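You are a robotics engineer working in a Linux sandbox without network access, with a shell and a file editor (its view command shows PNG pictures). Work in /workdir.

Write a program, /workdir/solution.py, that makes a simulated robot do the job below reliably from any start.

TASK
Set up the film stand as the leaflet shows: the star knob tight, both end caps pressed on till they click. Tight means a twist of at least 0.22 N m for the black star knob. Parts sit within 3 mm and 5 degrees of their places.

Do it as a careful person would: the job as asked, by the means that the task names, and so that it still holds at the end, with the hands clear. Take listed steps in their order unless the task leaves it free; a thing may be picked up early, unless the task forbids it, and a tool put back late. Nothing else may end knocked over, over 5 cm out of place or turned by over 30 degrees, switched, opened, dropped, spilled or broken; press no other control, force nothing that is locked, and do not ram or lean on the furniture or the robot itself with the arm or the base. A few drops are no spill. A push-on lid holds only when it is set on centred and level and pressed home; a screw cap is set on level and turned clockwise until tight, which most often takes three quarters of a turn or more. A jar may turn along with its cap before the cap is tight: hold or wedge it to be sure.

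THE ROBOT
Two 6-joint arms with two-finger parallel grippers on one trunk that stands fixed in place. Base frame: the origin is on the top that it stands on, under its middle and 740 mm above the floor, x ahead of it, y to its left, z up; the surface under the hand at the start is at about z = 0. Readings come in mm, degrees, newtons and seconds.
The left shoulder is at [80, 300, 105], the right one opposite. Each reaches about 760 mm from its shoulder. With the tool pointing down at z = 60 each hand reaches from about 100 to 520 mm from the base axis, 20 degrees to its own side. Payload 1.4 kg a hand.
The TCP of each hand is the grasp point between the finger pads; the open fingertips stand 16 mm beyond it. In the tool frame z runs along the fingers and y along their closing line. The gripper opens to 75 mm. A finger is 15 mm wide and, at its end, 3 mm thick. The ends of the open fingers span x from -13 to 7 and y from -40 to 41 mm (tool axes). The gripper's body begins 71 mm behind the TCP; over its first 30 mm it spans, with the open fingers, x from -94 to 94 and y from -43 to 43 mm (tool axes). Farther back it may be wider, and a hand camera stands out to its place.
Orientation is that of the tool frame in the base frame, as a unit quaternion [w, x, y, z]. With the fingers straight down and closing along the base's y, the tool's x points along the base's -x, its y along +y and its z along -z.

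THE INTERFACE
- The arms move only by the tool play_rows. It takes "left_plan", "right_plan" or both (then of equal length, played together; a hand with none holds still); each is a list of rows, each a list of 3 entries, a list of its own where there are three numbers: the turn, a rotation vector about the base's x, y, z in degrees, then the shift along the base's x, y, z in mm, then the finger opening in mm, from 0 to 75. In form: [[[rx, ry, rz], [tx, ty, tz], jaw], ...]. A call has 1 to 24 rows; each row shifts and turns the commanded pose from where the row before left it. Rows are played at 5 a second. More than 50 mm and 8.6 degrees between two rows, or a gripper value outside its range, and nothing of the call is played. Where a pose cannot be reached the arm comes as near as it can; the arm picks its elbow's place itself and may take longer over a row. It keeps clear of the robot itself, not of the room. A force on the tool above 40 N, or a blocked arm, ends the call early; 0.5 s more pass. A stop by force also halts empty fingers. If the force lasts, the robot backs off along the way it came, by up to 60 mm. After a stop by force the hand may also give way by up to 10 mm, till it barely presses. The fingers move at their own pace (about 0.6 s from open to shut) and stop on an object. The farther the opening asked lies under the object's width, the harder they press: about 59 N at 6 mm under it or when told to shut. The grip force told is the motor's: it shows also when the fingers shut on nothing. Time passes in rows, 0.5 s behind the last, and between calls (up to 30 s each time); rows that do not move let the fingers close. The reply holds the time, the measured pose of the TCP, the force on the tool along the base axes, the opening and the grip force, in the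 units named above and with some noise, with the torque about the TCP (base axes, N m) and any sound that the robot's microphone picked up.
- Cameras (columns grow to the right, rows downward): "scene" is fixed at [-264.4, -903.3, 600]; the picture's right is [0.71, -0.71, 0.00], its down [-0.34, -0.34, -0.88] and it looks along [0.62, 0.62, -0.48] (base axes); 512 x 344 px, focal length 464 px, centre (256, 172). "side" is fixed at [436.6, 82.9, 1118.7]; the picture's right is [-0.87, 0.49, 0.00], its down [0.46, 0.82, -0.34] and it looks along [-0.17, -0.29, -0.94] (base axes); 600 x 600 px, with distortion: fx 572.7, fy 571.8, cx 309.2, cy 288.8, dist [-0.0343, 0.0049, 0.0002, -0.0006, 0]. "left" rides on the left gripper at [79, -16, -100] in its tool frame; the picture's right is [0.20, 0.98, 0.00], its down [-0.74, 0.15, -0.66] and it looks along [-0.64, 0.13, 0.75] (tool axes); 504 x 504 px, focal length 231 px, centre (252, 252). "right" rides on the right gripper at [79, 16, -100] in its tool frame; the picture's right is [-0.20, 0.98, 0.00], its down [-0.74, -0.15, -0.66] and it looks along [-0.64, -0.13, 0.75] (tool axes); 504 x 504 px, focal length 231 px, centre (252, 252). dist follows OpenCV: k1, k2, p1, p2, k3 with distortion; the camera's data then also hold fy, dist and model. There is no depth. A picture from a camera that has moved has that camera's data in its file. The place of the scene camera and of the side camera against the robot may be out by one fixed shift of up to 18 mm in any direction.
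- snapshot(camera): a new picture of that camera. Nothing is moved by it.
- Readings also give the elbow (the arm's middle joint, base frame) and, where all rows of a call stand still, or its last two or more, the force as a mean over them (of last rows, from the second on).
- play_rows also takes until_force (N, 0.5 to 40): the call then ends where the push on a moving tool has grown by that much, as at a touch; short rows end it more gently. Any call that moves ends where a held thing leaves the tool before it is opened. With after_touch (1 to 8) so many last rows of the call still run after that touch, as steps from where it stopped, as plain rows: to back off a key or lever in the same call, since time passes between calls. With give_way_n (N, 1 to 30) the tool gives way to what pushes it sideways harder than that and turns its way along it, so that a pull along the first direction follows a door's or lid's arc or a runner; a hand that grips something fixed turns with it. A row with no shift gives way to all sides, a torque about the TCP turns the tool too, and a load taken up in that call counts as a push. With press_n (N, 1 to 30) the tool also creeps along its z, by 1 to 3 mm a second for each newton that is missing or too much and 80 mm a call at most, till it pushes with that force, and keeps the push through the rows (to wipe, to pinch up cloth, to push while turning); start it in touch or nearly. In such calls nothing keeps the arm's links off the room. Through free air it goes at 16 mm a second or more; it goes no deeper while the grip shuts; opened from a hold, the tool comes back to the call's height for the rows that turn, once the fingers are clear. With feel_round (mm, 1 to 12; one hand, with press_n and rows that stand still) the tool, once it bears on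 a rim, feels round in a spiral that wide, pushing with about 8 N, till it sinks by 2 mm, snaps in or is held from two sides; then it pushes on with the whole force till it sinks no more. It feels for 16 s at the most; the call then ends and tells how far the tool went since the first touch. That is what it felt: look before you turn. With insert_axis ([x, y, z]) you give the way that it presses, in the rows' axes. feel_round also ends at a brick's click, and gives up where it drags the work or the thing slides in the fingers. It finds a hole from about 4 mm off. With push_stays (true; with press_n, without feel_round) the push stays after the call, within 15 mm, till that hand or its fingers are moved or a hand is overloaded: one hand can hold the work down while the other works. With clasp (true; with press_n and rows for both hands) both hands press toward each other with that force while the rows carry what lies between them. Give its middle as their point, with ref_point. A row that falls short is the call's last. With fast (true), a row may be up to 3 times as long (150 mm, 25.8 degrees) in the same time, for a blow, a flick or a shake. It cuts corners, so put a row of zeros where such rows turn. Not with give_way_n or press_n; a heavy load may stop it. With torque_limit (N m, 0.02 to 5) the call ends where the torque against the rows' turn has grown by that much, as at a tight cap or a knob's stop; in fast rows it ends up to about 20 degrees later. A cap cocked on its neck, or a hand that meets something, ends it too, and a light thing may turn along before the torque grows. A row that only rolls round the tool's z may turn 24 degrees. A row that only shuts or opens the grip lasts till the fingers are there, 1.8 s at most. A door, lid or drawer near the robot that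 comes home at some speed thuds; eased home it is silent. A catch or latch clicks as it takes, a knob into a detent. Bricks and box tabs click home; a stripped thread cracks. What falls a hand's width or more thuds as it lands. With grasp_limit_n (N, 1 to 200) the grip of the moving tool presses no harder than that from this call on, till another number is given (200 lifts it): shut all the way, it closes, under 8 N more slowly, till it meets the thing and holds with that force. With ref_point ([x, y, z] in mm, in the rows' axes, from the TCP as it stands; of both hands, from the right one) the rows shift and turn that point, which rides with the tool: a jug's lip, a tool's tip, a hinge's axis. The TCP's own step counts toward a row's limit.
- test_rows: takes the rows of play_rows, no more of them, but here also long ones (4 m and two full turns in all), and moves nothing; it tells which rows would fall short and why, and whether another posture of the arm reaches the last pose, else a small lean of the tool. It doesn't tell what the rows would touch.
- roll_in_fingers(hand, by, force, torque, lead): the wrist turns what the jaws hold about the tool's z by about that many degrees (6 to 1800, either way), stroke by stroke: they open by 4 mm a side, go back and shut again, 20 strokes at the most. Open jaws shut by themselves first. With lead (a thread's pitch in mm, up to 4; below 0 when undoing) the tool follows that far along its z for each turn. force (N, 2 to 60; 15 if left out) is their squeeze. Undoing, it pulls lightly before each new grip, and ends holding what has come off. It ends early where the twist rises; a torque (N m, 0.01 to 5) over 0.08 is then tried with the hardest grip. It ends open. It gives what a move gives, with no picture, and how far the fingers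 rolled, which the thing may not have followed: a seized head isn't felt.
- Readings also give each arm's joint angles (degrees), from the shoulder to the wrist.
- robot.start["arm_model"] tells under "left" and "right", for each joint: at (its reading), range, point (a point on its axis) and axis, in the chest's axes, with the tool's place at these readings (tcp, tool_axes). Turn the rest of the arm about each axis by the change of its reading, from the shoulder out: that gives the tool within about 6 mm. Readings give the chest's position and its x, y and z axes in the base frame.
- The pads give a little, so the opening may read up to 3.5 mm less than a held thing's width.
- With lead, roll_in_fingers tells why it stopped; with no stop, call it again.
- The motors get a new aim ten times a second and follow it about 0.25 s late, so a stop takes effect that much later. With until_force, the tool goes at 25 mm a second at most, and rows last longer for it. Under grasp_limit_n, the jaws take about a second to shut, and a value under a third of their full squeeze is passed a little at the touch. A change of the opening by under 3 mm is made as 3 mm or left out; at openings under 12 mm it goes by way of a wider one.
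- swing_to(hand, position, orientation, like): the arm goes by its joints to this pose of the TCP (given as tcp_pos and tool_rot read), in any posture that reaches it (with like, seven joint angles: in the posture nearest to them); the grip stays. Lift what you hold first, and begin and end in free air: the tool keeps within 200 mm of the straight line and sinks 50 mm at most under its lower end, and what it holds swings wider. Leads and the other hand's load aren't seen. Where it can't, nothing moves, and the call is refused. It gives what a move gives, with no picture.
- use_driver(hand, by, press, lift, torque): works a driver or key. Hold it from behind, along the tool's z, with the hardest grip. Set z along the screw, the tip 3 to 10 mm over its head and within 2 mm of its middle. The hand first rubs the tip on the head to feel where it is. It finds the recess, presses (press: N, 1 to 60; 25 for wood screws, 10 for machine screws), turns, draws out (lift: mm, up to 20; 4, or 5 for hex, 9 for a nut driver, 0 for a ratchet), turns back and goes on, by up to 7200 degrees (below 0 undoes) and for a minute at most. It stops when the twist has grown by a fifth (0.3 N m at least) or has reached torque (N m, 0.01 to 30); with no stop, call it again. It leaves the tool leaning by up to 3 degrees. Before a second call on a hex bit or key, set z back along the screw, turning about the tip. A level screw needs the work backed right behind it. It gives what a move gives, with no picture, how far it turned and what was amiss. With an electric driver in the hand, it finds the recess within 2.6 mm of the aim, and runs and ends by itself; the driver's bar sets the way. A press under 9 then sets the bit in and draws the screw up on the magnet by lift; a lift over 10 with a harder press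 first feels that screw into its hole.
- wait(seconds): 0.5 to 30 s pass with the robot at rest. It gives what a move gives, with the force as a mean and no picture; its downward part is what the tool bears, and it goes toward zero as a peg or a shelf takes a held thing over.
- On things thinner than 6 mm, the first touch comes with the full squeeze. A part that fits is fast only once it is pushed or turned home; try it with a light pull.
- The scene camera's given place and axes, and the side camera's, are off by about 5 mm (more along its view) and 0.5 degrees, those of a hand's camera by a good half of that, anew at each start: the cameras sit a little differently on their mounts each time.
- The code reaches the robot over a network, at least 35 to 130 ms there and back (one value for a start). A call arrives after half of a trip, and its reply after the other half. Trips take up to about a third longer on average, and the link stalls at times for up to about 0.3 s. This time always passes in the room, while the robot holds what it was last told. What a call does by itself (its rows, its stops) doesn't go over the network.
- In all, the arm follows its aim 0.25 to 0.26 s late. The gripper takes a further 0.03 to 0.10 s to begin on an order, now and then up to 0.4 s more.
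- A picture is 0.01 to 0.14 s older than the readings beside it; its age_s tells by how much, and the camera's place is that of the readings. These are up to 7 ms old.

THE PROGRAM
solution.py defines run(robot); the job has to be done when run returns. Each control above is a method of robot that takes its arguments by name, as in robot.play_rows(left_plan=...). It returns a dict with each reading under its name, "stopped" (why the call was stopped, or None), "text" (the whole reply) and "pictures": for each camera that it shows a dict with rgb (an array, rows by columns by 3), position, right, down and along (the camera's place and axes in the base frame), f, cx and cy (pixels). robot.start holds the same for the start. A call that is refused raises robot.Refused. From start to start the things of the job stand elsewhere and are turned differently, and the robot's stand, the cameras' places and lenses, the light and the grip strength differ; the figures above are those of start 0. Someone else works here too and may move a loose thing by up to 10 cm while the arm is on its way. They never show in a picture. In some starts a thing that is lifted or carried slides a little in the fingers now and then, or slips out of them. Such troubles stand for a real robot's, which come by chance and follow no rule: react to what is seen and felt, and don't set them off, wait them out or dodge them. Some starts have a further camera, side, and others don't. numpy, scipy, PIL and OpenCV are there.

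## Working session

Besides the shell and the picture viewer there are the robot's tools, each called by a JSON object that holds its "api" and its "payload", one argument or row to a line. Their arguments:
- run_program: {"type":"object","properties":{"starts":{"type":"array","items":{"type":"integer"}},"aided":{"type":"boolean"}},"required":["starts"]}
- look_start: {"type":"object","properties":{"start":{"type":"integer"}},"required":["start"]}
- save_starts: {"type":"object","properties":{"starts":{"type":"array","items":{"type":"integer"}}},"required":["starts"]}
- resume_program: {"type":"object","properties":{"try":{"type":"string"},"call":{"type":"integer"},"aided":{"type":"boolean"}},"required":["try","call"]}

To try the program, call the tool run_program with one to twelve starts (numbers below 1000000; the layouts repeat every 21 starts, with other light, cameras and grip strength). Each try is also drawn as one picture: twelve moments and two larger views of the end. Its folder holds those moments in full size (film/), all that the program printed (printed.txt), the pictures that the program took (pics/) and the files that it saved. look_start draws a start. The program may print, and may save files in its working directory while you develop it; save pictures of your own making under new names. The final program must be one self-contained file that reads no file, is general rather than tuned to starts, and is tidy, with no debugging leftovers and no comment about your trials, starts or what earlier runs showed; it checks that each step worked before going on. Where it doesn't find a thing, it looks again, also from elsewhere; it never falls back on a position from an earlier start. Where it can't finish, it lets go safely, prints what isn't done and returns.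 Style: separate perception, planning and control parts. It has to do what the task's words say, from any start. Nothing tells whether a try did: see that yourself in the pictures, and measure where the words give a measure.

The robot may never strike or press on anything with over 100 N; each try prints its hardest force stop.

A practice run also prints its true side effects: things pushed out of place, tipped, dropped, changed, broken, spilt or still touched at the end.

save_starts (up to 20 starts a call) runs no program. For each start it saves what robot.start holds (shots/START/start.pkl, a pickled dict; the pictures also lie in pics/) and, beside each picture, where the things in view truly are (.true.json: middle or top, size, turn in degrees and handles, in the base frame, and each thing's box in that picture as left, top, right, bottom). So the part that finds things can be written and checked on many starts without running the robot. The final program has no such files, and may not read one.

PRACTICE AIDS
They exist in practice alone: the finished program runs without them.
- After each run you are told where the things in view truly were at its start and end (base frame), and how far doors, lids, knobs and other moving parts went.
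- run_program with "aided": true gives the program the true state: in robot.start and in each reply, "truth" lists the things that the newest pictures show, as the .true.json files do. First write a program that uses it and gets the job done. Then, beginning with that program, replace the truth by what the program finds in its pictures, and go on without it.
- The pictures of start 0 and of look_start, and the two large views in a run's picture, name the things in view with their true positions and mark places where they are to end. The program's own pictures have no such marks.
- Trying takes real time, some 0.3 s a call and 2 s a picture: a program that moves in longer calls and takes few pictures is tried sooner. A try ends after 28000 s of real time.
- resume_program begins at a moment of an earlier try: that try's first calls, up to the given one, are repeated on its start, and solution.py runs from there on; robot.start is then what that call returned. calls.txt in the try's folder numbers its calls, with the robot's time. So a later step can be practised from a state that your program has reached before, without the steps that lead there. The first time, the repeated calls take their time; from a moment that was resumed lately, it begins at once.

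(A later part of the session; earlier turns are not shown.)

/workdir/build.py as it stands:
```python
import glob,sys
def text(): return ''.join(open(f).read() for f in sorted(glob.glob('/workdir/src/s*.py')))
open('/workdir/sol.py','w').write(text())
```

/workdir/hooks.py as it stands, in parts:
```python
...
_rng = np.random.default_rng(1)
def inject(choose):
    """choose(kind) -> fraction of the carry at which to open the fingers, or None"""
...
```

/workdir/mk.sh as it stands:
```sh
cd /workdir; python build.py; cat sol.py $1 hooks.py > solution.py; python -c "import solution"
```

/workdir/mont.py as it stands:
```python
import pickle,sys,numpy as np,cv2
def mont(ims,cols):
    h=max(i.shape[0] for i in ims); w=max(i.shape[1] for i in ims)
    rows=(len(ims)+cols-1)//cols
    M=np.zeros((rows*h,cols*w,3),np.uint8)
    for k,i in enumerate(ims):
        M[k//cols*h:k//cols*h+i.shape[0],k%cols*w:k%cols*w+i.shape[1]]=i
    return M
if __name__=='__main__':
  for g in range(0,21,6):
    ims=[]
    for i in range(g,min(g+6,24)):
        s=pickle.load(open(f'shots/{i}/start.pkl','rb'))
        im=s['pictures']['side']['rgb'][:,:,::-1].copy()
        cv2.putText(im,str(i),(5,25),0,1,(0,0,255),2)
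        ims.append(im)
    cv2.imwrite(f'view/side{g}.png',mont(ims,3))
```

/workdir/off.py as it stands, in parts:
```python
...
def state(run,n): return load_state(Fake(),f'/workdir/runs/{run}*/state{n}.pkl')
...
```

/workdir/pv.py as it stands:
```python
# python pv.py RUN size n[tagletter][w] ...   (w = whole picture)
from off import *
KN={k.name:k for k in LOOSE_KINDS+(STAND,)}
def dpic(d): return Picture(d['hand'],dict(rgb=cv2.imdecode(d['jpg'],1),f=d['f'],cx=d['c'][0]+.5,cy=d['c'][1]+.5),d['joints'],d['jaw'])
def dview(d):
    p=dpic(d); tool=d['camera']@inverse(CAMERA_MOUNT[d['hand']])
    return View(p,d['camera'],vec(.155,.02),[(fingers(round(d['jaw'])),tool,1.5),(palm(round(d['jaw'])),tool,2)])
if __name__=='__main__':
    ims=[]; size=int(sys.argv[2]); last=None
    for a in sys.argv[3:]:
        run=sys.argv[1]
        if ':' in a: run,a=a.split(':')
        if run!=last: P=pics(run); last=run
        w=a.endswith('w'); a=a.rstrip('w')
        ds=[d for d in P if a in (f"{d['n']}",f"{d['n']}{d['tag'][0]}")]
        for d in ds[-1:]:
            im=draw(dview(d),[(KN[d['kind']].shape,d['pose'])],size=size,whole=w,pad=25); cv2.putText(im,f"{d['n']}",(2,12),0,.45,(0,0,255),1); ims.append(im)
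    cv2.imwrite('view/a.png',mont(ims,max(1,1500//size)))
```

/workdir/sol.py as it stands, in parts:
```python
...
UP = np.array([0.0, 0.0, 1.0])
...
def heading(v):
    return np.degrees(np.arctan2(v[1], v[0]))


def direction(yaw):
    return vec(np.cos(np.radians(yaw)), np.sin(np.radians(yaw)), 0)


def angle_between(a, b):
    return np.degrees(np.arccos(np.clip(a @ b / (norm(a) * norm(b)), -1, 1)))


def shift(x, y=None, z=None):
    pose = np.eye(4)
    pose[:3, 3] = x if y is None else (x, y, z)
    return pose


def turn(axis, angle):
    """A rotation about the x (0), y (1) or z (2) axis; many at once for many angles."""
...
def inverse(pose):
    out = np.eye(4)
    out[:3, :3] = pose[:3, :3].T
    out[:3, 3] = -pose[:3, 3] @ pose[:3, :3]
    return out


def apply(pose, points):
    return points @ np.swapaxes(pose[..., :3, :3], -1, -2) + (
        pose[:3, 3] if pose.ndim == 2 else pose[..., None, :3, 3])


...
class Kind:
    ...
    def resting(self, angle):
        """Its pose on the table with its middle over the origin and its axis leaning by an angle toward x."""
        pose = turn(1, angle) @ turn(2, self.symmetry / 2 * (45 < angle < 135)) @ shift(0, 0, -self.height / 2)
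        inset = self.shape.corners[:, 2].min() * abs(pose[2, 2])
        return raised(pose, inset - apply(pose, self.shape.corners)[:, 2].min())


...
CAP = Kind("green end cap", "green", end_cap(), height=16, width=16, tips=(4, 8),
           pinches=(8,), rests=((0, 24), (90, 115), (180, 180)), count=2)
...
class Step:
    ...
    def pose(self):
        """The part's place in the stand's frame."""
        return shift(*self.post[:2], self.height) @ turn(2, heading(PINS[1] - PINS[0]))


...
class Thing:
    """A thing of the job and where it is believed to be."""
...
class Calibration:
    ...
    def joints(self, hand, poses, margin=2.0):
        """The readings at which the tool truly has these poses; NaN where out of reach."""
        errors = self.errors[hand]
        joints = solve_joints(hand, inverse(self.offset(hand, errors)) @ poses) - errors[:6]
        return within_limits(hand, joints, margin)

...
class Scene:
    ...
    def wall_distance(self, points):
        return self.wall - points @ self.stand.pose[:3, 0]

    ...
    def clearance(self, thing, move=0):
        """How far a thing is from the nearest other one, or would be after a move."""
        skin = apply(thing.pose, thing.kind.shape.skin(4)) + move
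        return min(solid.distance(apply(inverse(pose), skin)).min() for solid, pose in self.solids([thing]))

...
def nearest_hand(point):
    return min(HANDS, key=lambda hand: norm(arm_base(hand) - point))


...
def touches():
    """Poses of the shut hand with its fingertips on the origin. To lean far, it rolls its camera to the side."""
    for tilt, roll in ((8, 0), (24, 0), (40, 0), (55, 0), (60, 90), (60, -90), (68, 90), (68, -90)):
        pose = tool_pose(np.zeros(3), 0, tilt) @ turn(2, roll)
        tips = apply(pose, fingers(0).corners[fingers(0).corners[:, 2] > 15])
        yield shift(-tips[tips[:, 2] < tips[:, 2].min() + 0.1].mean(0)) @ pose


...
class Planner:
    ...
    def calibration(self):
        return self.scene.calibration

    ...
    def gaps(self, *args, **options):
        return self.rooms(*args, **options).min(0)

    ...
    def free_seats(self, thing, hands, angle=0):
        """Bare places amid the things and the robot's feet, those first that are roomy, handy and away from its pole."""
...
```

View /workdir/view/a.png

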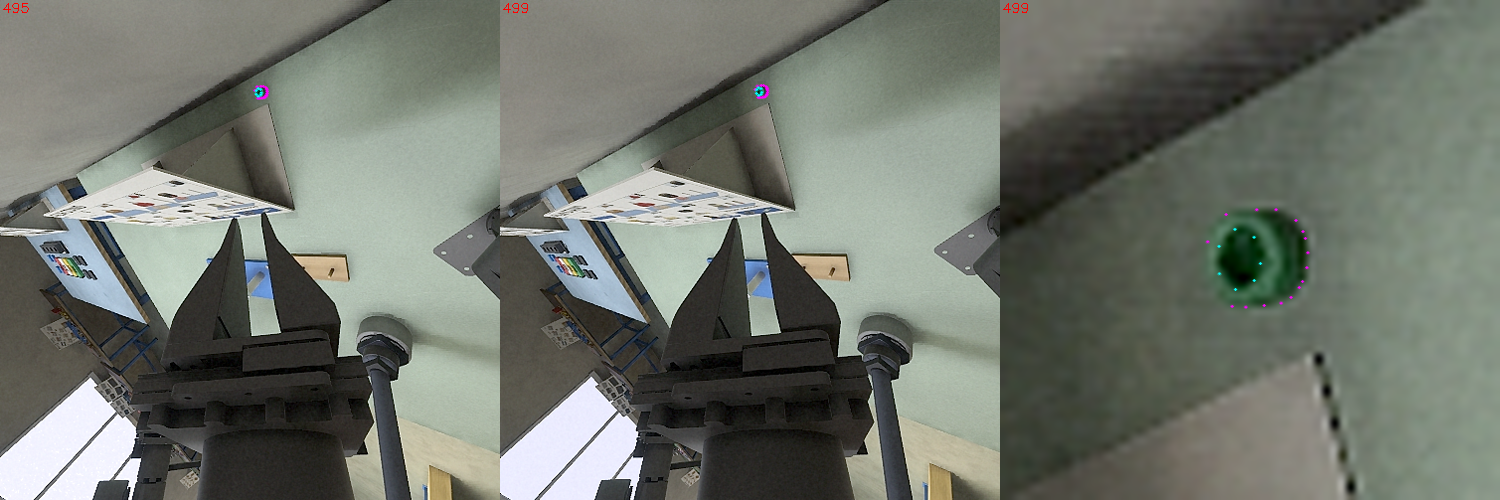

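```bash
cd /workdir; ls runs/055_start303/state*; cat > t65.py <<'E'
from off import *
J,_=state('055_start303',495); S=J.scene; P=J.planner
t=Thing(CAP,shift(470,-255,0)@CAP.resting(180)); S.things.append(t); S.phantoms=[]
print(apply(inverse(S.leaflet.pose),t.middle),S.wall_distance(t.middle),S.clearance(t))
stops=list(itertools.islice(P.free_seats(t,[nearest_hand(t.place)]),30))
print([(round(heading(s.pose[:3,3]-t.middle)),round(min(S.clearance(t,direction(heading(s.pose[:3,3]-t.middle))*10*k+3*UP) for k in range(1,6)))) for s in stops])
top=t.middle+8*UP
for touch in touches():
    poses=shift(top)@turn(2,np.arange(0,360,15))@touch
    for hand in ['right']:
        j=S.calibration.joints(hand,poses); ok=np.isfinite(j).all(1)
        print(round(angle_between(touch[:3,2],-UP)),[(int(a),round(g)) for a,g in zip(np.arange(0,360,15)[ok],P.gaps(hand,j[ok],0,without=[t],close=True) if ok.any() else [])])
E
python -W ignore t65.py
```

```text
runs/055_start303/state486.pkl
runs/055_start303/state489.pkl
runs/055_start303/state495.pkl
runs/055_start303/state499.pkl
runs/055_start303/state503.pkl
runs/055_start303/state517.pkl
[204.72 116.5    8.03] 21.265188077063726 11.59145765219995
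[(174, 1), (119, -19), (133, -16), (163, -1), (109, -19), (157, -3), (-179, 3), (145, -8), (172, 1), (100, -19), (132, -17), (117, -19), (123, -19), (-175, 4), (93, -19), (114, -19), (137, -13), (129, -19), (165, -1), (120, -19), (143, -9), (87, -17), (109, -19), (116, -19), (160, -2), (177, 2), (-168, 6), (127, -19), (121, -19), (171, 0)]
8 [(0, -90), (15, -84), (30, -78), (45, -71), (60, -65), (75, -59), (90, -75), (105, -96), (120, -110), (255, -88), (270, -93), (285, -97), (300, -99), (315, -99), (330, -98), (345, -95)]
24 [(0, -65), (15, -60), (30, -64), (45, -73), (60, -82), (75, -90), (90, -96), (105, -118), (270, -65), (285, -69), (300, -67), (315, -56), (330, -60), (345, -65)]
40 [(0, -41), (15, -43), (30, -49), (45, -73), (60, -98), (75, -120), (90, -137), (105, -148), (270, -72), (285, -68), (300, -66), (315, -52), (330, -38), (345, -36)]
55 [(0, -18), (15, -26), (30, -33), (45, -71), (60, -110), (75, -145), (90, -169), (285, -81), (300, -76), (315, -60), (330, -57), (345, -26)]
60 [(0, -27), (15, -51), (30, -72), (45, -121), (60, -169), (75, -205), (345, -52)]
60 [(0, -46), (15, -34), (30, -72), (285, -101), (300, -98), (315, -95), (330, -70), (345, -63)]
68 [(0, -22), (15, -48), (30, -70), (45, -116), (60, -171), (75, -211), (330, -65), (345, -47)]
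68 [(0, -41), (15, -30), (30, -70), (300, -109), (315, -96), (330, -69), (345, -63)]
```

```bash
cd /workdir
cat > x1.py <<'E'
_seen = {}
def _choose(kind):
    n = _seen[kind] = _seen.get(kind, 0) + 1
    if n in ((1, 3) if kind.count == 2 else (1,)) and _rng.random() < (0.9 if kind is CAP else 0.35):
        return float(_rng.choice([70, 110, 160, 900]))
_run0 = run
def run(robot):
    global _rng
    _seen.clear(); _rng = np.random.default_rng(int(abs(robot.start['left_tcp_pos'][0] * 1000 + robot.start['right_tcp_pos'][2] * 10)))
    if not _R.get('injected'): inject(_choose); _R['injected'] = 1
    _run0(robot)
E
bash mk.sh x1.py
```

```text
(no output)
```

{"api": "run_program", "payload": {
  "starts": [315,316,317,318,319,320,321,312,313,314]
}}

```text
start 315: the program ran to its end; ended at 1197 s after 574 calls; force stops 0; side effects: none; picture: runs/056_start315/film.png
truly, at the start (base frame, mm): cork brake disc middle [344.0, 16.0, 5.0], turned -126.0 degrees; red core plug middle [520.0, 46.0, 15.0], turned 92.0 degrees; black film roll middle [454.0, -71.0, 30.0], turned 80.0 degrees; yellow core plug middle [146.0, -27.0, 15.0], turned 171.0 degrees; steel pressure ring middle [390.0, 150.0, 5.0], turned -4.0 degrees; white guide roller middle [481.0, -252.0, 38.0], turned 125.0 degrees; white guide roller middle [253.0, -227.0, 38.0], turned -173.0 degrees; tie bar middle [238.0, -198.0, 5.0], turned 162.0 degrees; black star knob middle [371.0, -678.0, 12.0], turned -105.0 degrees; green end cap middle [250.0, -327.0, 8.0], turned -105.0 degrees; green end cap middle [266.0, -587.0, 8.0], turned 151.0 degrees; roller holder middle [420.0, -485.0, 20.0], turned -90.0 degrees; leaflet middle [634.0, -231.0, 133.0], turned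 -97.0 degrees
truly, at the end (base frame, mm): cork brake disc middle [369.0, -200.0, 17.0], turned -150.0 degrees; red core plug middle [370.0, -200.0, 37.0], turned 89.0 degrees; black film roll middle [370.0, -200.0, 62.0], turned 61.0 degrees; yellow core plug middle [369.0, -200.0, 87.0], turned 110.0 degrees; steel pressure ring middle [371.0, -201.0, 107.0], turned -64.0 degrees; white guide roller middle [350.0, -285.0, 50.0], turned 100.0 degrees; white guide roller middle [390.0, -330.0, 50.0], turned 119.0 degrees; tie bar middle [370.0, -307.0, 92.0], turned 132.0 degrees; black star knob middle [370.0, -200.0, 124.0], turned -41.0 degrees; green end cap middle [390.0, -330.0, 106.0], turned 103.0 degrees; green end cap middle [350.0, -285.0, 106.0], turned -157.0 degrees; roller holder middle [420.0, -485.0, 20.0], turned -90.0 degrees; leaflet middle [634.0, -231.0, 133.0], turned -97.0 degrees
Setback: the cork brake disc slipped out of the fingers.
Setback: the red core plug slipped out of the fingers.
Setback: the steel pressure ring is not where it was.
Setback: the steel pressure ring is not where it was.
Setback: the steel pressure ring is not where it was.
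Setback: the green end cap slipped out of the fingers.
Setback: the green end cap slipped out of the fingers.
Setback: the green end cap lies the other way round.

start 316: the program ran to its end; ended at 1197 s after 554 calls; force stops 0; side effects: none; picture: runs/056_start316/film.png
truly, at the start (base frame, mm): cork brake disc middle [293.0, 310.0, 5.0], turned 6.0 degrees; red core plug middle [486.0, 294.0, 15.0], turned -19.0 degrees; black film roll middle [547.0, 211.0, 30.0], turned -84.0 degrees; yellow core plug middle [452.0, 451.0, 15.0], turned -29.0 degrees; steel pressure ring middle [622.0, 317.0, 5.0], turned 42.0 degrees; white guide roller middle [210.0, 186.0, 38.0], turned 149.0 degrees; white guide roller middle [71.0, -120.0, 38.0], turned -44.0 degrees; tie bar middle [265.0, 181.0, 5.0], turned 21.0 degrees; black star knob middle [156.0, -18.0, 12.0], turned 85.0 degrees; green end cap middle [190.0, 134.0, 8.0], turned 80.0 degrees; green end cap middle [75.0, 42.0, 8.0], turned -118.0 degrees; roller holder middle [237.0, -74.0, 20.0], turned -135.0 degrees; leaflet middle [501.0, -92.0, 133.0], turned -131.0 degrees
truly, at the end (base frame, mm): cork brake disc middle [403.0, 163.0, 17.0], turned -14.0 degrees; red core plug middle [403.0, 163.0, 37.0], turned -68.0 degrees; black film roll middle [403.0, 163.0, 62.0], turned -93.0 degrees; yellow core plug middle [403.0, 163.0, 87.0], turned -69.0 degrees; steel pressure ring middle [403.0, 162.0, 107.0], turned -131.0 degrees; white guide roller middle [329.0, 116.0, 50.0], turned 139.0 degrees; white guide roller middle [325.0, 56.0, 50.0], turned 13.0 degrees; tie bar middle [326.0, 86.0, 92.0], turned -94.0 degrees; black star knob middle [403.0, 163.0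, 124.0], turned 13.0 degrees; green end cap middle [329.0, 117.0, 106.0], turned 144.0 degrees; green end cap middle [325.0, 57.0, 106.0], turned -59.0 degrees; roller holder middle [237.0, -74.0, 20.0], turned -135.0 degrees; leaflet middle [501.0, -92.0, 133.0], turned -131.0 degrees
Setback: the red core plug slipped out of the fingers.
Setback: the steel pressure ring slipped out of the fingers.
Setback: the black star knob slipped out of the fingers.
Setback: the white guide roller slipped out of the fingers.
Setback: the tie bar slipped out of the fingers.
Setback: the green end cap slipped out of the fingers.

start 317: the program ran to its end; ended at 415 s after 191 calls; force stops 0; side effects: film roll on the floor; picture: runs/056_start317/film.png
truly, at the start (base frame, mm): cork brake disc middle [432.0, 309.0, 5.0], turned -12.0 degrees; red core plug middle [381.0, 420.0, 15.0], turned 63.0 degrees; black film roll middle [669.0, 431.0, 30.0], turned -75.0 degrees; yellow core plug middle [286.0, 287.0, 15.0], turned -15.0 degrees; steel pressure ring middle [481.0, 558.0, 5.0], turned -4.0 degrees; white guide roller middle [123.0, -3.0, 38.0], turned -147.0 degrees; white guide roller middle [384.0, 134.0, 50.0], turned 15.0 degrees; tie bar middle [139.0, 118.0, 5.0], turned 74.0 degrees; black star knob middle [52.0, -89.0, 12.0], turned 53.0 degrees; green end cap middle [356.0, -150.0, 8.0], turned -95.0 degrees; green end cap middle [289.0, -156.0, 8.0], turned -44.0 degrees; roller holder middle [237.0, -74.0, 20.0], turned -135.0 degrees; leaflet middle [560.0, 0.0, 133.0], turned -130.0 degrees
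truly, at the end (base frame, mm): cork brake disc middle [403.0, 162.0, 17.0], turned -33.0 degrees; red core plug middle [403.0, 163.0, 37.0], turned 69.0 degrees; black film roll middle [1616.0, 1851.0, -713.0], turned -133.0 degrees; yellow core plug middle [286.0, 287.0, 15.0], turned -15.0 degrees; steel pressure ring middle [481.0, 558.0, 5.0], turned -4.0 degrees; white guide roller middle [123.0, -3.0, 38.0], turned -147.0 degrees; white guide roller middle [426.0, 497.0, 38.0], turned 142.0 degrees; tie bar middle [139.0, 118.0, 5.0], turned 74.0 degrees; black star knob middle [52.0, -89.0, 12.0], turned 53.0 degrees; green end cap middle [356.0, -150.0, 8.0], turned -95.0 degrees; green end cap middle [289.0, -156.0, 8.0], turned -44.0 degrees; roller holder middle [237.0, -74.0, 20.0], turned -135.0 degrees
Setback: the cork brake disc slipped out of the fingers.
Setback: the black film roll slipped out of the fingers.
Can't finish: the black film roll was not found. Not fitted: black film roll, yellow core plug, steel pressure ring, black star knob, white guide roller, white guide roller, tie bar, green end cap, green end cap.

start 318: the program ran to its end; ended at 1029 s after 511 calls; force stops 0; side effects: none; picture: runs/056_start318/film.png
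truly, at the start (base frame, mm): cork brake disc middle [46.0, -122.0, 5.0], turned 5.0 degrees; red core plug middle [238.0, 57.0, 15.0], turned -141.0 degrees; black film roll middle [171.0, 213.0, 30.0], turned 15.0 degrees; yellow core plug middle [201.0, -162.0, 15.0], turned 139.0 degrees; steel pressure ring middle [166.0, 80.0, 5.0], turned -56.0 degrees; white guide roller middle [658.0, -413.0, 38.0], turned -166.0 degrees; white guide roller middle [467.0, -259.0, 38.0], turned 89.0 degrees; tie bar middle [456.0, -406.0, 5.0], turned 84.0 degrees; black star knob middle [644.0, -317.0, 12.0], turned -143.0 degrees; green end cap middle [334.0, -319.0, 8.0], turned -165.0 degrees; green end cap middle [292.0, -298.0, 8.0], turned 89.0 degrees; roller holder middle [537.0, -261.0, 20.0], turned -38.0 degrees; leaflet middle [580.0, -3.0, 133.0], turned -37.0 degrees
truly, at the end (base frame, mm): cork brake disc middle [332.0, -91.0, 17.0], turned 27.0 degrees; red core plug middle [332.0, -92.0, 37.0], turned -162.0 degrees; black film roll middle [332.0, -92.0, 62.0], turned -63.0 degrees; yellow core plug middle [332.0, -92.0, 87.0], turned 168.0 degrees; steel pressure ring middle [333.0, -92.0, 107.0], turned -86.0 degrees; white guide roller middle [439.0, -170.0, 50.0], turned -146.0 degrees; white guide roller middle [379.0, -166.0, 50.0], turned 77.0 degrees; tie bar middle [408.0, -168.0, 92.0], turned 177.0 degrees; black star knob middle [332.0, -92.0, 124.0], turned -146.0 degrees; green end cap middle [438.0, -170.0, 106.0], turned -175.0 degrees; green end cap middle [378.0, -166.0, 106.0], turned 117.0 degrees
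Setback: the black film roll slipped out of the fingers.
Setback: the steel pressure ring slipped out of the fingers.
Setback: the black star knob can't be taken as planned.
Setback: the green end cap slipped out of the fingers.
Setback: the green end cap slipped out of the fingers.

start 319: the program ran to its end; ended at 1042 s after 508 calls; force stops 0; side effects: none; picture: runs/056_start319/film.png
truly, at the start (base frame, mm): cork brake disc middle [286.0, 267.0, 5.0], turned -158.0 degrees; red core plug middle [525.0, 181.0, 15.0], turned 150.0 degrees; black film roll middle [440.0, 275.0, 30.0], turned 46.0 degrees; yellow core plug middle [548.0, 334.0, 15.0], turned 8.0 degrees; steel pressure ring middle [413.0, 19.0, 5.0], turned 157.0 degrees; white guide roller middle [387.0, -10.0, 38.0], turned 91.0 degrees; white guide roller middle [234.0, -18.0, 38.0], turned 117.0 degrees; tie bar middle [218.0, 181.0, 5.0], turned -92.0 degrees; black star knob middle [118.0, -61.0, 12.0], turned -176.0 degrees; green end cap middle [153.0, 130.0, 8.0], turned 105.0 degrees; green end cap middle [272.0, -163.0, 8.0], turned -83.0 degrees; roller holder middle [202.0, -110.0, 20.0], turned -135.0 degrees; leaflet middle [556.0, -75.0, 133.0], turned -143.0 degrees
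truly, at the end (base frame, mm): cork brake disc middle [367.0, 127.0, 17.0], turned 177.0 degrees; red core plug middle [368.0, 128.0, 37.0], turned 131.0 degrees; black film roll middle [368.0, 127.0, 62.0], turned -49.0 degrees; yellow core plug middle [368.0, 127.0, 87.0], turned -30.0 degrees; steel pressure ring middle [367.0, 128.0, 107.0], turned -123.0 degrees; white guide roller middle [290.0, 21.0, 50.0], turned 56.0 degrees; white guide roller middle [293.0, 81.0, 50.0], turned 146.0 degrees; tie bar middle [292.0, 51.0, 92.0], turned -93.0 degrees; black star knob middle [368.0, 127.0, 124.0], turned -96.0 degrees; green end cap middle [293.0, 81.0, 106.0], turned 133.0 degrees; green end cap middle [290.0, 21.0, 106.0], turned 67.0 degrees; roller holder middle [202.0, -110.0, 20.0], turned -135.0 degrees; leaflet middle [556.0, -75.0, 133.0], turned -143.0 degrees
Setback: the cork brake disc slipped out of the fingers.
Setback: the black film roll slipped out of the fingers.
Setback: the black film roll is not where it was.
Setback: the green end cap slipped out of the fingers.
Setback: the green end cap slipped out of the fingers.

start 320: the program ran to its end; ended at 1171 s after 570 calls; force stops 0; side effects: none; picture: runs/056_start320/film.png
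truly, at the start (base frame, mm): cork brake disc middle [468.0, 545.0, 5.0], turned 72.0 degrees; red core plug middle [351.0, 404.0, 15.0], turned -163.0 degrees; black film roll middle [628.0, 198.0, 30.0], turned 57.0 degrees; yellow core plug middle [545.0, 239.0, 15.0], turned -125.0 degrees; steel pressure ring middle [530.0, 378.0, 5.0], turned -134.0 degrees; white guide roller middle [390.0, 258.0, 50.0], turned 56.0 degrees; white guide roller middle [124.0, -74.0, 38.0], turned 151.0 degrees; tie bar middle [241.0, 322.0, 5.0], turned 52.0 degrees; black star knob middle [157.0, 73.0, 12.0], turned -25.0 degrees; green end cap middle [322.0, 312.0, 8.0], turned -131.0 degrees; green end cap middle [220.0, 90.0, 8.0], turned 166.0 degrees; leaflet middle [435.0, -23.0, 133.0], turned -133.0 degrees; roller holder middle [237.0, -4.0, 20.0], turned -135.0 degrees
truly, at the end (base frame, mm): cork brake disc middle [402.0, 234.0, 17.0], turned -63.0 degrees; red core plug middle [402.0, 233.0, 37.0], turned 173.0 degrees; black film roll middle [402.0, 233.0, 62.0], turned -149.0 degrees; yellow core plug middle [402.0, 233.0, 87.0], turned 175.0 degrees; steel pressure ring middle [403.0, 234.0, 107.0], turned -163.0 degrees; white guide roller middle [326.0, 127.0, 50.0], turned 75.0 degrees; white guide roller middle [329.0, 187.0, 50.0], turned -163.0 degrees; tie bar middle [326.0, 157.0, 92.0], turned -93.0 degrees; black star knob middle [403.0, 233.0, 124.0], turned -6.0 degrees; green end cap middle [329.0, 187.0, 106.0], turned -168.0 degrees; green end cap middle [325.0, 127.0, 106.0], turned -19.0 degrees; leaflet middle [435.0, -23.0, 133.0], turned -133.0 degrees; roller holder middle [237.0, -4.0, 20.0], turned -135.0 degrees
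Setback: the cork brake disc slipped out of the fingers.
Setback: the black film roll slipped out of the fingers.
Setback: the yellow core plug slipped out of the fingers.
Setback: the steel pressure ring slipped out of the fingers.
Setback: the green end cap slipped out of the fingers.

start 321: the program ran to its end; ended at 1644 s after 657 calls; force stops 0; side effects: none; picture: runs/056_start321/film.png
truly, at the start (base frame, mm): cork brake disc middle [486.0, -20.0, 5.0], turned -46.0 degrees; red core plug middle [301.0, 41.0, 15.0], turned -20.0 degrees; black film roll middle [461.0, -267.0, 30.0], turned -61.0 degrees; yellow core plug middle [249.0, -268.0, 15.0], turned -162.0 degrees; steel pressure ring middle [325.0, 150.0, 5.0], turned 171.0 degrees; white guide roller middle [429.0, -571.0, 38.0], turned -52.0 degrees; white guide roller middle [233.0, -487.0, 38.0], turned 95.0 degrees; tie bar middle [283.0, -412.0, 5.0], turned 108.0 degrees; black star knob middle [310.0, -661.0, 12.0], turned 87.0 degrees; green end cap middle [182.0, -303.0, 8.0], turned 134.0 degrees; green end cap middle [148.0, -496.0, 8.0], turned 47.0 degrees; roller holder middle [420.0, -485.0, 20.0], turned -90.0 degrees; leaflet middle [633.0, -295.0, 133.0], turned -87.0 degrees
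truly, at the end (base frame, mm): cork brake disc middle [370.0, -200.0, 17.0], turned -52.0 degrees; red core plug middle [370.0, -200.0, 37.0], turned -46.0 degrees; black film roll middle [370.0, -200.0, 62.0], turned -78.0 degrees; yellow core plug middle [369.0, -200.0, 87.0], turned 140.0 degrees; steel pressure ring middle [370.0, -201.0, 107.0], turned 123.0 degrees; white guide roller middle [350.0, -285.0, 50.0], turned 16.0 degrees; white guide roller middle [390.0, -330.0, 50.0], turned -76.0 degrees; tie bar middle [370.0, -307.0, 92.0], turned 131.0 degrees; black star knob middle [370.0, -200.0, 124.0], turned 165.0 degrees; green end cap middle [350.0, -285.0, 106.0], turned 178.0 degrees; green end cap middle [366.0, 103.0, 8.0], turned 111.0 degrees; roller holder middle [420.0, -485.0, 20.0], turned -90.0 degrees; leaflet middle [634.0, -295.0, 133.0], turned -87.0 degrees
Setback: the red core plug slipped out of the fingers.
Setback: the black film roll slipped out of the fingers.
Setback: the black film roll is not where it was.
Setback: the yellow core plug slipped out of the fingers.
Setback: the white guide roller slipped out of the fingers.
Setback: the fingers did not get the white guide roller.
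Setback: the white guide roller slipped out of the fingers.
Setback: the tie bar slipped out of the fingers.
Setback: the green end cap slipped out of the fingers.
Setback: the green end cap lies the other way round.
Setback: the green end cap lies the other way round.
Setback: the green end cap lies the other way round.
Setback: the green end cap lies the other way round.
Setback: the green end cap lies the other way round.
Setback: the green end cap lies the other way round.
Setback: the green end cap lies the other way round.
Setback: the green end cap lies the other way round.
Setback: the green end cap lies the other way round.
Setback: the green end cap lies the other way round.
Can't finish: the green end cap could not be fitted. Not fitted: green end cap.

start 312: the program ran to its end; ended at 1108 s after 557 calls; force stops 0; side effects: none; picture: runs/056_start312/film.png
truly, at the start (base frame, mm): cork brake disc middle [356.0, 434.0, 5.0], turned 73.0 degrees; red core plug middle [437.0, 541.0, 15.0], turned 108.0 degrees; black film roll middle [228.0, 291.0, 30.0], turned 10.0 degrees; yellow core plug middle [314.0, 626.0, 15.0], turned -132.0 degrees; steel pressure ring middle [470.0, 359.0, 5.0], turned 171.0 degrees; white guide roller middle [487.0, -15.0, 38.0], turned 134.0 degrees; white guide roller middle [391.0, 110.0, 38.0], turned 65.0 degrees; tie bar middle [248.0, 148.0, 5.0], turned 153.0 degrees; black star knob middle [406.0, -153.0, 12.0], turned -151.0 degrees; green end cap middle [495.0, 168.0, 8.0], turned -10.0 degrees; green end cap middle [260.0, 42.0, 8.0], turned 40.0 degrees; leaflet middle [630.0, 191.0, 133.0], turned -94.0 degrees; roller holder middle [420.0, 15.0, 20.0], turned -90.0 degrees
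truly, at the end (base frame, mm): cork brake disc middle [370.0, 300.0, 17.0], turned 44.0 degrees; red core plug middle [370.0, 299.0, 37.0], turned -109.0 degrees; black film roll middle [370.0, 299.0, 62.0], turned -17.0 degrees; yellow core plug middle [369.0, 299.0, 87.0], turned 170.0 degrees; steel pressure ring middle [370.0, 300.0, 107.0], turned -170.0 degrees; white guide roller middle [390.0, 169.0, 50.0], turned 150.0 degrees; white guide roller middle [350.0, 215.0, 50.0], turned 61.0 degrees; tie bar middle [369.0, 193.0, 92.0], turned 132.0 degrees; black star knob middle [370.0, 300.0, 124.0], turned -153.0 degrees; green end cap middle [350.0, 215.0, 106.0], turned 62.0 degrees; green end cap middle [390.0, 170.0, 106.0], turned -36.0 degrees; roller holder middle [420.0, 15.0, 20.0], turned -90.0 degrees; leaflet middle [630.0, 191.0, 133.0], turned -94.0 degrees
Setback: the cork brake disc slipped out of the fingers.
Setback: the red core plug slipped out of the fingers.
Setback: the yellow core plug slipped out of the fingers.
Setback: the black star knob slipped out of the fingers.
Setback: the green end cap slipped out of the fingers.
Setback: the green end cap lies the other way round.
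Setback: the green end cap slipped out of the fingers.

start 313: the program ran to its end; ended at 1521 s after 743 calls; force stops 0; side effects: none; picture: runs/056_start313/film.png
truly, at the start (base frame, mm): cork brake disc middle [499.0, 417.0, 5.0], turned 60.0 degrees; red core plug middle [751.0, 280.0, 15.0], turned 161.0 degrees; black film roll middle [515.0, 148.0, 30.0], turned -128.0 degrees; yellow core plug middle [674.0, 458.0, 15.0], turned -119.0 degrees; steel pressure ring middle [315.0, 296.0, 5.0], turned 43.0 degrees; white guide roller middle [403.0, 205.0, 50.0], turned -168.0 degrees; white guide roller middle [436.0, 55.0, 38.0], turned 135.0 degrees; tie bar middle [354.0, -167.0, 5.0], turned -143.0 degrees; black star knob middle [223.0, -186.0, 12.0], turned -170.0 degrees; green end cap middle [230.0, 132.0, 8.0], turned 3.0 degrees; green end cap middle [139.0, 76.0, 8.0], turned 113.0 degrees; roller holder middle [272.0, -39.0, 20.0], turned -135.0 degrees; leaflet middle [598.0, -8.0, 133.0], turned -138.0 degrees
truly, at the end (base frame, mm): cork brake disc middle [438.0, 197.0, 17.0], turned 25.0 degrees; red core plug middle [438.0, 197.0, 37.0], turned -62.0 degrees; black film roll middle [438.0, 198.0, 62.0], turned -79.0 degrees; yellow core plug middle [438.0, 198.0, 87.0], turned -63.0 degrees; steel pressure ring middle [438.0, 198.0, 107.0], turned 25.0 degrees; white guide roller middle [365.0, 152.0, 50.0], turned 165.0 degrees; white guide roller middle [360.0, 91.0, 50.0], turned 43.0 degrees; tie bar middle [362.0, 121.0, 92.0], turned -93.0 degrees; black star knob middle [438.0, 198.0, 124.0], turned -47.0 degrees; green end cap middle [364.0, 152.0, 106.0], turned 13.0 degrees; green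 end cap middle [361.0, 92.0, 106.0], turned 149.0 degrees; roller holder middle [272.0, -39.0, 20.0], turned -135.0 degrees
Setback: the cork brake disc slipped out of the fingers.
Setback: the red core plug slipped out of the fingers.
Setback: the white guide roller is not where it was.
Setback: the black film roll slipped out of the fingers.
Setback: the yellow core plug can't be taken as planned.
Setback: the yellow core plug slipped out of the fingers.
Setback: the cap does not click.
Setback: the green end cap slipped out of the fingers.

start 314: the program ran to its end; ended at 1703 s after 693 calls; force stops 0; side effects: none; picture: runs/056_start314/film.png
truly, at the start (base frame, mm): cork brake disc middle [283.0, -61.0, 5.0], turned -166.0 degrees; red core plug middle [106.0, -58.0, 15.0], turned 118.0 degrees; black film roll middle [254.0, 177.0, 30.0], turned 20.0 degrees; yellow core plug middle [481.0, -165.0, 15.0], turned 96.0 degrees; steel pressure ring middle [456.0, 5.0, 5.0], turned 119.0 degrees; white guide roller middle [319.0, -266.0, 50.0], turned 156.0 degrees; white guide roller middle [484.0, -467.0, 38.0], turned -26.0 degrees; tie bar middle [182.0, -386.0, 5.0], turned -109.0 degrees; black star knob middle [448.0, -588.0, 12.0], turned 10.0 degrees; green end cap middle [223.0, -272.0, 8.0], turned -108.0 degrees; green end cap middle [261.0, -477.0, 8.0], turned -15.0 degrees; roller holder middle [420.0, -485.0, 20.0], turned -90.0 degrees
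truly, at the end (base frame, mm): cork brake disc middle [369.0, -200.0, 17.0], turned 158.0 degrees; red core plug middle [369.0, -200.0, 37.0], turned 66.0 degrees; black film roll middle [369.0, -200.0, 62.0], turned -49.0 degrees; yellow core plug middle [369.0, -200.0, 87.0], turned 29.0 degrees; steel pressure ring middle [370.0, -201.0, 107.0], turned 91.0 degrees; white guide roller middle [390.0, -330.0, 50.0], turned -169.0 degrees; white guide roller middle [350.0, -285.0, 50.0], turned -38.0 degrees; tie bar middle [370.0, -307.0, 92.0], turned -48.0 degrees; black star knob middle [370.0, -200.0, 124.0], turned -14.0 degrees; green end cap middle [350.0, -285.0, 106.0], turned -89.0 degrees; green end cap middle [363.0, -267.0, 23.0], turned 118.0 degrees; roller holder middle [420.0, -485.0, 20.0], turned -90.0 degrees; leaflet middle [630.0, -272.0, 133.0], turned -90.0 degrees
Setback: the steel pressure ring slipped out of the fingers.
Setback: the black star knob slipped out of the fingers.
Setback: the green end cap slipped out of the fingers.
Setback: the green end cap slipped out of the fingers.
Setback: there is no way to bring the green end cap to its place.
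Setback: the green end cap is not where it was.
Setback: the green end cap is not where it was.
Setback: the green end cap is not where it was.
Setback: the green end cap is not where it was.
Setback: the green end cap is not where it was.
Setback: the green end cap is not where it was.
Setback: the green end cap is not where it was.
Setback: the green end cap is not where it was.
Can't finish: the green end cap could not be fitted. Not fitted: green end cap.
```

```bash
cd /workdir; grep "PLAN\|SETB\|parts\|obs green\|DROP" runs/056_start321/log.txt | cut -c1-190 | tail -42 | head -22; echo; grep "PLAN\|SETB\|parts\|obs green\|DROP\|press_n" runs/056_start314/log.txt | cut -c1-190 | tail -62 | head -32; echo; grep -B1 -A3 "DROP" runs/056_start317/log.txt | cut -c1-190|tail -6
```

```text
[553 1268s] parts 12 [] | green end cap [ 297. -487.    8.] a90 q0.92  | again
[553 1268s] PLAN green end cap [ 180.68 -304.28    0.  ] right tilt 0 cost 2.9 lift 21/21 back 0 skew 0 from 0deg/tool 0
[555 1276s] obs green end cap s1.00 sh1.00 [ 181.5 -304.1   -1.2] [ 181.4 -304.    -1. ]
[557 1278s] obs green end cap s1.00 sh1.00 [ 182.  -304.7   -1.9] [ 181.8 -304.5   -1.8]
[575 1298s] PLAN green end cap [ 294.43 -479.23    8.  ] right tilt 48 cost 6.2 lift 30/30 back 0 skew 0.0 from 90deg/tool 18 PARK [252.8   18.34   3.05] at 24deg
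[577 1309s] obs green end cap s0.90 sh1.00 [ 293.6 -478.     7.6] [ 293.6 -478.     7.6]
[579 1310s] obs green end cap s0.83 sh1.00 [ 293.8 -478.8    7.2] [ 293.7 -478.4    7.3]
[596 1346s] parts 12 [] | green end cap [248.  12.   8.] a0 q0.96  | again
[596 1346s] PLAN green end cap [248.41  12.35   0.  ] right tilt 8 cost 2.3 lift 21/21 back 0 skew 0 from 0deg/tool 8
[599 1359s] obs green end cap s1.00 sh1.00 [246.8  15.2  -1.1] [246.8  15.2  -1. ]
[599 1359s] SETBACK the green end cap lies the other way round
[600 1362s] PLAN green end cap [246.83  15.21  14.96] left tilt 47 cost 7.6 lift 30/30 back 0 skew 0.0 from 180deg/tool 30 PARK [365.77  93.44  10.95] at 102deg
[603 1383s] obs green end cap s0.98 sh1.00 [248.2  12.5  14.9] [248.2  12.5  14.9]
[603 1383s] SETBACK the green end cap lies the other way round
[604 1386s] PLAN green end cap [248.16  12.47  -1.07] right tilt 8 cost 2.5 lift 21/21 back 0 skew 0 from 0deg/tool 8
[607 1394s] obs green end cap s0.97 sh1.00 [246.4  16.1  -1.9] [246.4  16.1  -1.9]
[607 1394s] SETBACK the green end cap lies the other way round
[608 1396s] PLAN green end cap [246.43  16.05  14.11] left tilt 47 cost 6.1 lift 30/30 back 0 skew 0.0 from 180deg/tool 18 PARK [366.07  93.91  13.38] at 115deg
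[611 1433s] obs green end cap s0.89 sh1.00 [246.3  13.2  13.8] [246.3  13.2  13.9]
[611 1433s] SETBACK the green end cap lies the other way round
[612 1436s] PLAN green end cap [246.31  13.24  -2.13] right tilt 8 cost 2.5 lift 21/21 back 0 skew 0 from 0deg/tool 8
[615 1446s] obs green end cap s1.00 sh1.00 [248.5  14.8  -2.7] [248.5  14.8  -2.7]

[589 1186s] parts 12 [] | green end cap [ 365. -272.   17.] a102! q0.54 
[593 1191s] parts 12 [] | green end cap [ 364. -270.   18.] a32! q0.73  | again
[593 1191s] PLAN None
[593 1191s] PLAN None
[593 1191s] PLAN drag green end cap [ 364. -270.   18.] ('left', array([-22.,  45.,   0.]), 68)
[596 1231s] obs green end cap None [ 362.8 -273.9   11.7]
[596 1231s] SETBACK the green end cap is not where it was
[601 1246s] parts 11 ['green end cap']
[603 1252s] parts 12 [] | green end cap [ 365. -269.   18.] a31! q0.66 
[607 1258s] parts 12 [] | green end cap [ 364. -270.   18.] a31! q0.77  | again
[607 1258s] PLAN None
[607 1258s] PLAN None
[607 1258s] PLAN drag green end cap [ 364. -270.   18.] ('left', array([-22.,  45.,   0.]), 68)
[610 1297s] obs green end cap None [ 362.8 -273.8   10.8]
[610 1297s] SETBACK the green end cap is not where it was
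[615 1313s] parts 11 ['green end cap']
[617 1318s] parts 12 [] | green end cap [ 364. -270.   17.] a80! q0.54 
[621 1324s] parts 12 [] | green end cap [ 364. -269.   19.] a31! q0.74  | again
[621 1324s] PLAN None
[621 1324s] PLAN None
[621 1324s] PLAN drag green end cap [ 364. -269.   19.] ('left', array([-22.,  45.,   0.]), 60)
[624 1363s] obs green end cap None [ 362.6 -272.9   11.9]
[624 1363s] SETBACK the green end cap is not where it was
[628 1377s] parts 11 ['green end cap']
[630 1382s] parts 12 [] | green end cap [ 364. -269.   19.] a38! q0.70 
[634 1389s] parts 12 [] | green end cap [ 365. -270.   20.] a31! q0.76  | again
[634 1389s] PLAN None
[634 1389s] PLAN None
[634 1389s] PLAN drag green end cap [ 365. -270.   20.] ('left', array([-25.,  44.,   0.]), 68)
[637 1428s] obs green end cap None [ 364.2 -273.7   13.2]
[637 1428s] SETBACK the green end cap is not where it was
[642 1444s] parts 11 ['green end cap']

--
[151 305s] STATE taken black film roll
[151 305s] DROP black film roll [406. 250. 169.]
[152 310s] ODD l 12 [ -43.5 -171.2  107.2] {} [384.3, 213.4, 198.5] F [-0.2, -0.1, -0.6] M [-0.02, -0.01, 0.01] w 0.0 ['heard: thud']
[153 311s] ODD l 3 [0 0 0] {} [384.3, 213.4, 198.5] F [0.4, 0.2, 0.1] M [0.0, -0.04, -0.03] w 0.0 ['heard: thud, thud']
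[153 311s] SETBACK the black film roll slipped out of the fingers
```

```bash
cd /workdir; python -W ignore pv.py 056_start321 360 596f 599o 603o 607o 056_start314:593f 056_start314:593fw 056_start314:607f 056_start314:596ow;  grep -B12 -A3 "does not click" runs/056_start313/log.txt | cut -c1-200; grep "PLAN st\|SETB\|parts\|obs st\|DROP" runs/056_start315/log.txt | cut -c1-190 | sed -n 10,32p
```

```text
[641 1340s] sunk 1.9 [0.55 0.36]
[643 1342s] load green end cap s1.00 sh0.39 shift [-0.1 -0.   0.1  0.  -0.2 -0. ] at [-18.36 -30.08 112.59]
[643 1342s] obs film stand s0.90 sh0.53 [400.3 159.5   0. ] [400.5 159.5   0. ]
[643 1342s] load green end cap s1.00 sh0.39 shift [-0.  -0.   0.   0.  -0.2 -0. ] at [-18.31 -30.07 112.57]
[646 1345s] ODD l 7 [  1.7  -0.1 -10.6] {'until_force': 8} [359.8, 150.6, 124.9] F [0.4, -0.4, 3.7] M [-0.03, 0.0, 0.02] w 14.7 ["stopped in row 7 (left hand): the force on the tool changed by as much
[646 1345s] sunk 4.1 [-0.67 -0.04]
[647 1363s] ODD l 8 [0 0 0] {'press_n': 5, 'feel_round': 5} [358.6, 146.4, 124.2] F [4.1, 0.0, 6.3] M [0.08, -0.02, -0.01] w 14.7 ['the left tool went since the first touch: [-0.1, -2.4, -0.2]']
[647 1363s] sunk 4.7 [0. 0.]
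[648 1364s] ODD l 3 [ 0.   0.  -5.2] {'until_force': 8} [359.3, 147.7, 124.5] F [-2.7, 1.6, 1.2] M [0.0, -0.04, -0.02] w 14.7 ["stopped in row 3 (left hand): the force on the tool changed by as much a
[649 1366s]    l 8 [0 0 0] {'press_n': 12} [359.0, 147.8, 123.4] F [-1.3, 0.4, 12.4] M [0.01, -0.09, 0.02] w 14.7 []
[650 1368s]    l 8 [0 0 0] {'press_n': 17} [359.2, 147.6, 122.5] F [-0.1, 0.2, 16.5] M [0.08, -0.09, 0.0] w 14.7 []
[651 1370s]    l 8 [0 0 0] {'press_n': 22} [359.1, 147.6, 122.0] F [-0.3, -0.5, 23.4] M [0.01, -0.1, 0.02] w 14.7 []
[651 1370s] SETBACK the cap does not click
[652 1373s]    l 4 [ 0.   0.3 40. ] {'until_force': 15} [360.0, 147.5, 153.0] F [-3.0, 1.1, -0.8] M [0.02, -0.03, 0.0] w 14.7 []
[653 1373s] load green end cap s1.00 sh0.39 shift [-0.2  0.1  0.1  0.  -0.1  0. ] at [-18.91 -32.38 131.79]
[655 1377s] load green end cap s1.00 sh0.40 shift [-0.2 -0.1  0.1  0.  -0.1 -0. ] at [ -53.26 -193.34   30.12]
[177 349s] PLAN steel pressure ring [388.69 149.59   0.  ] right tilt 32 cost 5.1 lift 35/35 back 0 skew 0 from 0deg/tool 32
[179 354s] obs steel pressure ring None [388.7 149.6   0. ]
[179 354s] SETBACK the steel pressure ring is not where it was
[182 360s] parts 12 [] | steel pressure ring [391. 152.   5.] a0 q0.79 
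[188 378s] parts 12 [] | steel pressure ring [393. 146.   5.] a0 q0.79  | again
[188 378s] PLAN steel pressure ring [392.81 145.89   0.  ] right tilt 32 cost 5.5 lift 35/35 back 0 skew 0 from 0deg/tool 32
[191 391s] obs steel pressure ring s0.61 sh1.00 [389.9 151.    0.1] [390. 151.   0.]
[193 392s] obs steel pressure ring None [390. 151.   0.]
[193 392s] SETBACK the steel pressure ring is not where it was
[196 397s] parts 12 [] | steel pressure ring [390. 152.   5.] a0 q0.81 
[202 415s] parts 12 [] | steel pressure ring [393. 147.   5.] a0 q0.78  | again
[202 415s] PLAN steel pressure ring [392.5  146.76   0.  ] right tilt 32 cost 5.5 lift 35/35 back 0 skew 0 from 0deg/tool 32
[205 428s] obs steel pressure ring None [392.5 146.8   0. ]
[205 428s] SETBACK the steel pressure ring is not where it was
[208 435s] parts 12 [] | steel pressure ring [392. 151.   5.] a0 q0.68 
[213 449s] parts 12 [] | steel pressure ring [393. 147.   5.] a0 q0.78  | again
[213 449s] PLAN steel pressure ring [393.02 147.11   0.  ] left tilt 8 cost 5.6 lift 30/30 back 0 skew 0 from 0deg/tool 8 PARK [290.  60.   0.] at 0deg
[215 461s] obs steel pressure ring s0.85 sh1.00 [394.8 148.1  -0.1] [394.8 148.1  -0.1]
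[217 463s] obs steel pressure ring s0.75 sh1.00 [394.7 148.    0.2] [394.6 148.1   0.1]
[227 476s] PLAN steel pressure ring [290.06  59.69   0.  ] right tilt 8 cost 2.1 lift 35/35 back 0 skew 0 from 0deg/tool 8
[230 483s] obs steel pressure ring s0.68 sh1.00 [287.1  63.4  -0.4] [287.1  63.5  -0.4]
[232 484s] obs steel pressure ring s0.58 sh1.00 [285.2  63.6   0.1] [286.1  63.4   0.1]
[451 917s] DROP green end cap [ 269. -591.   82.]
```

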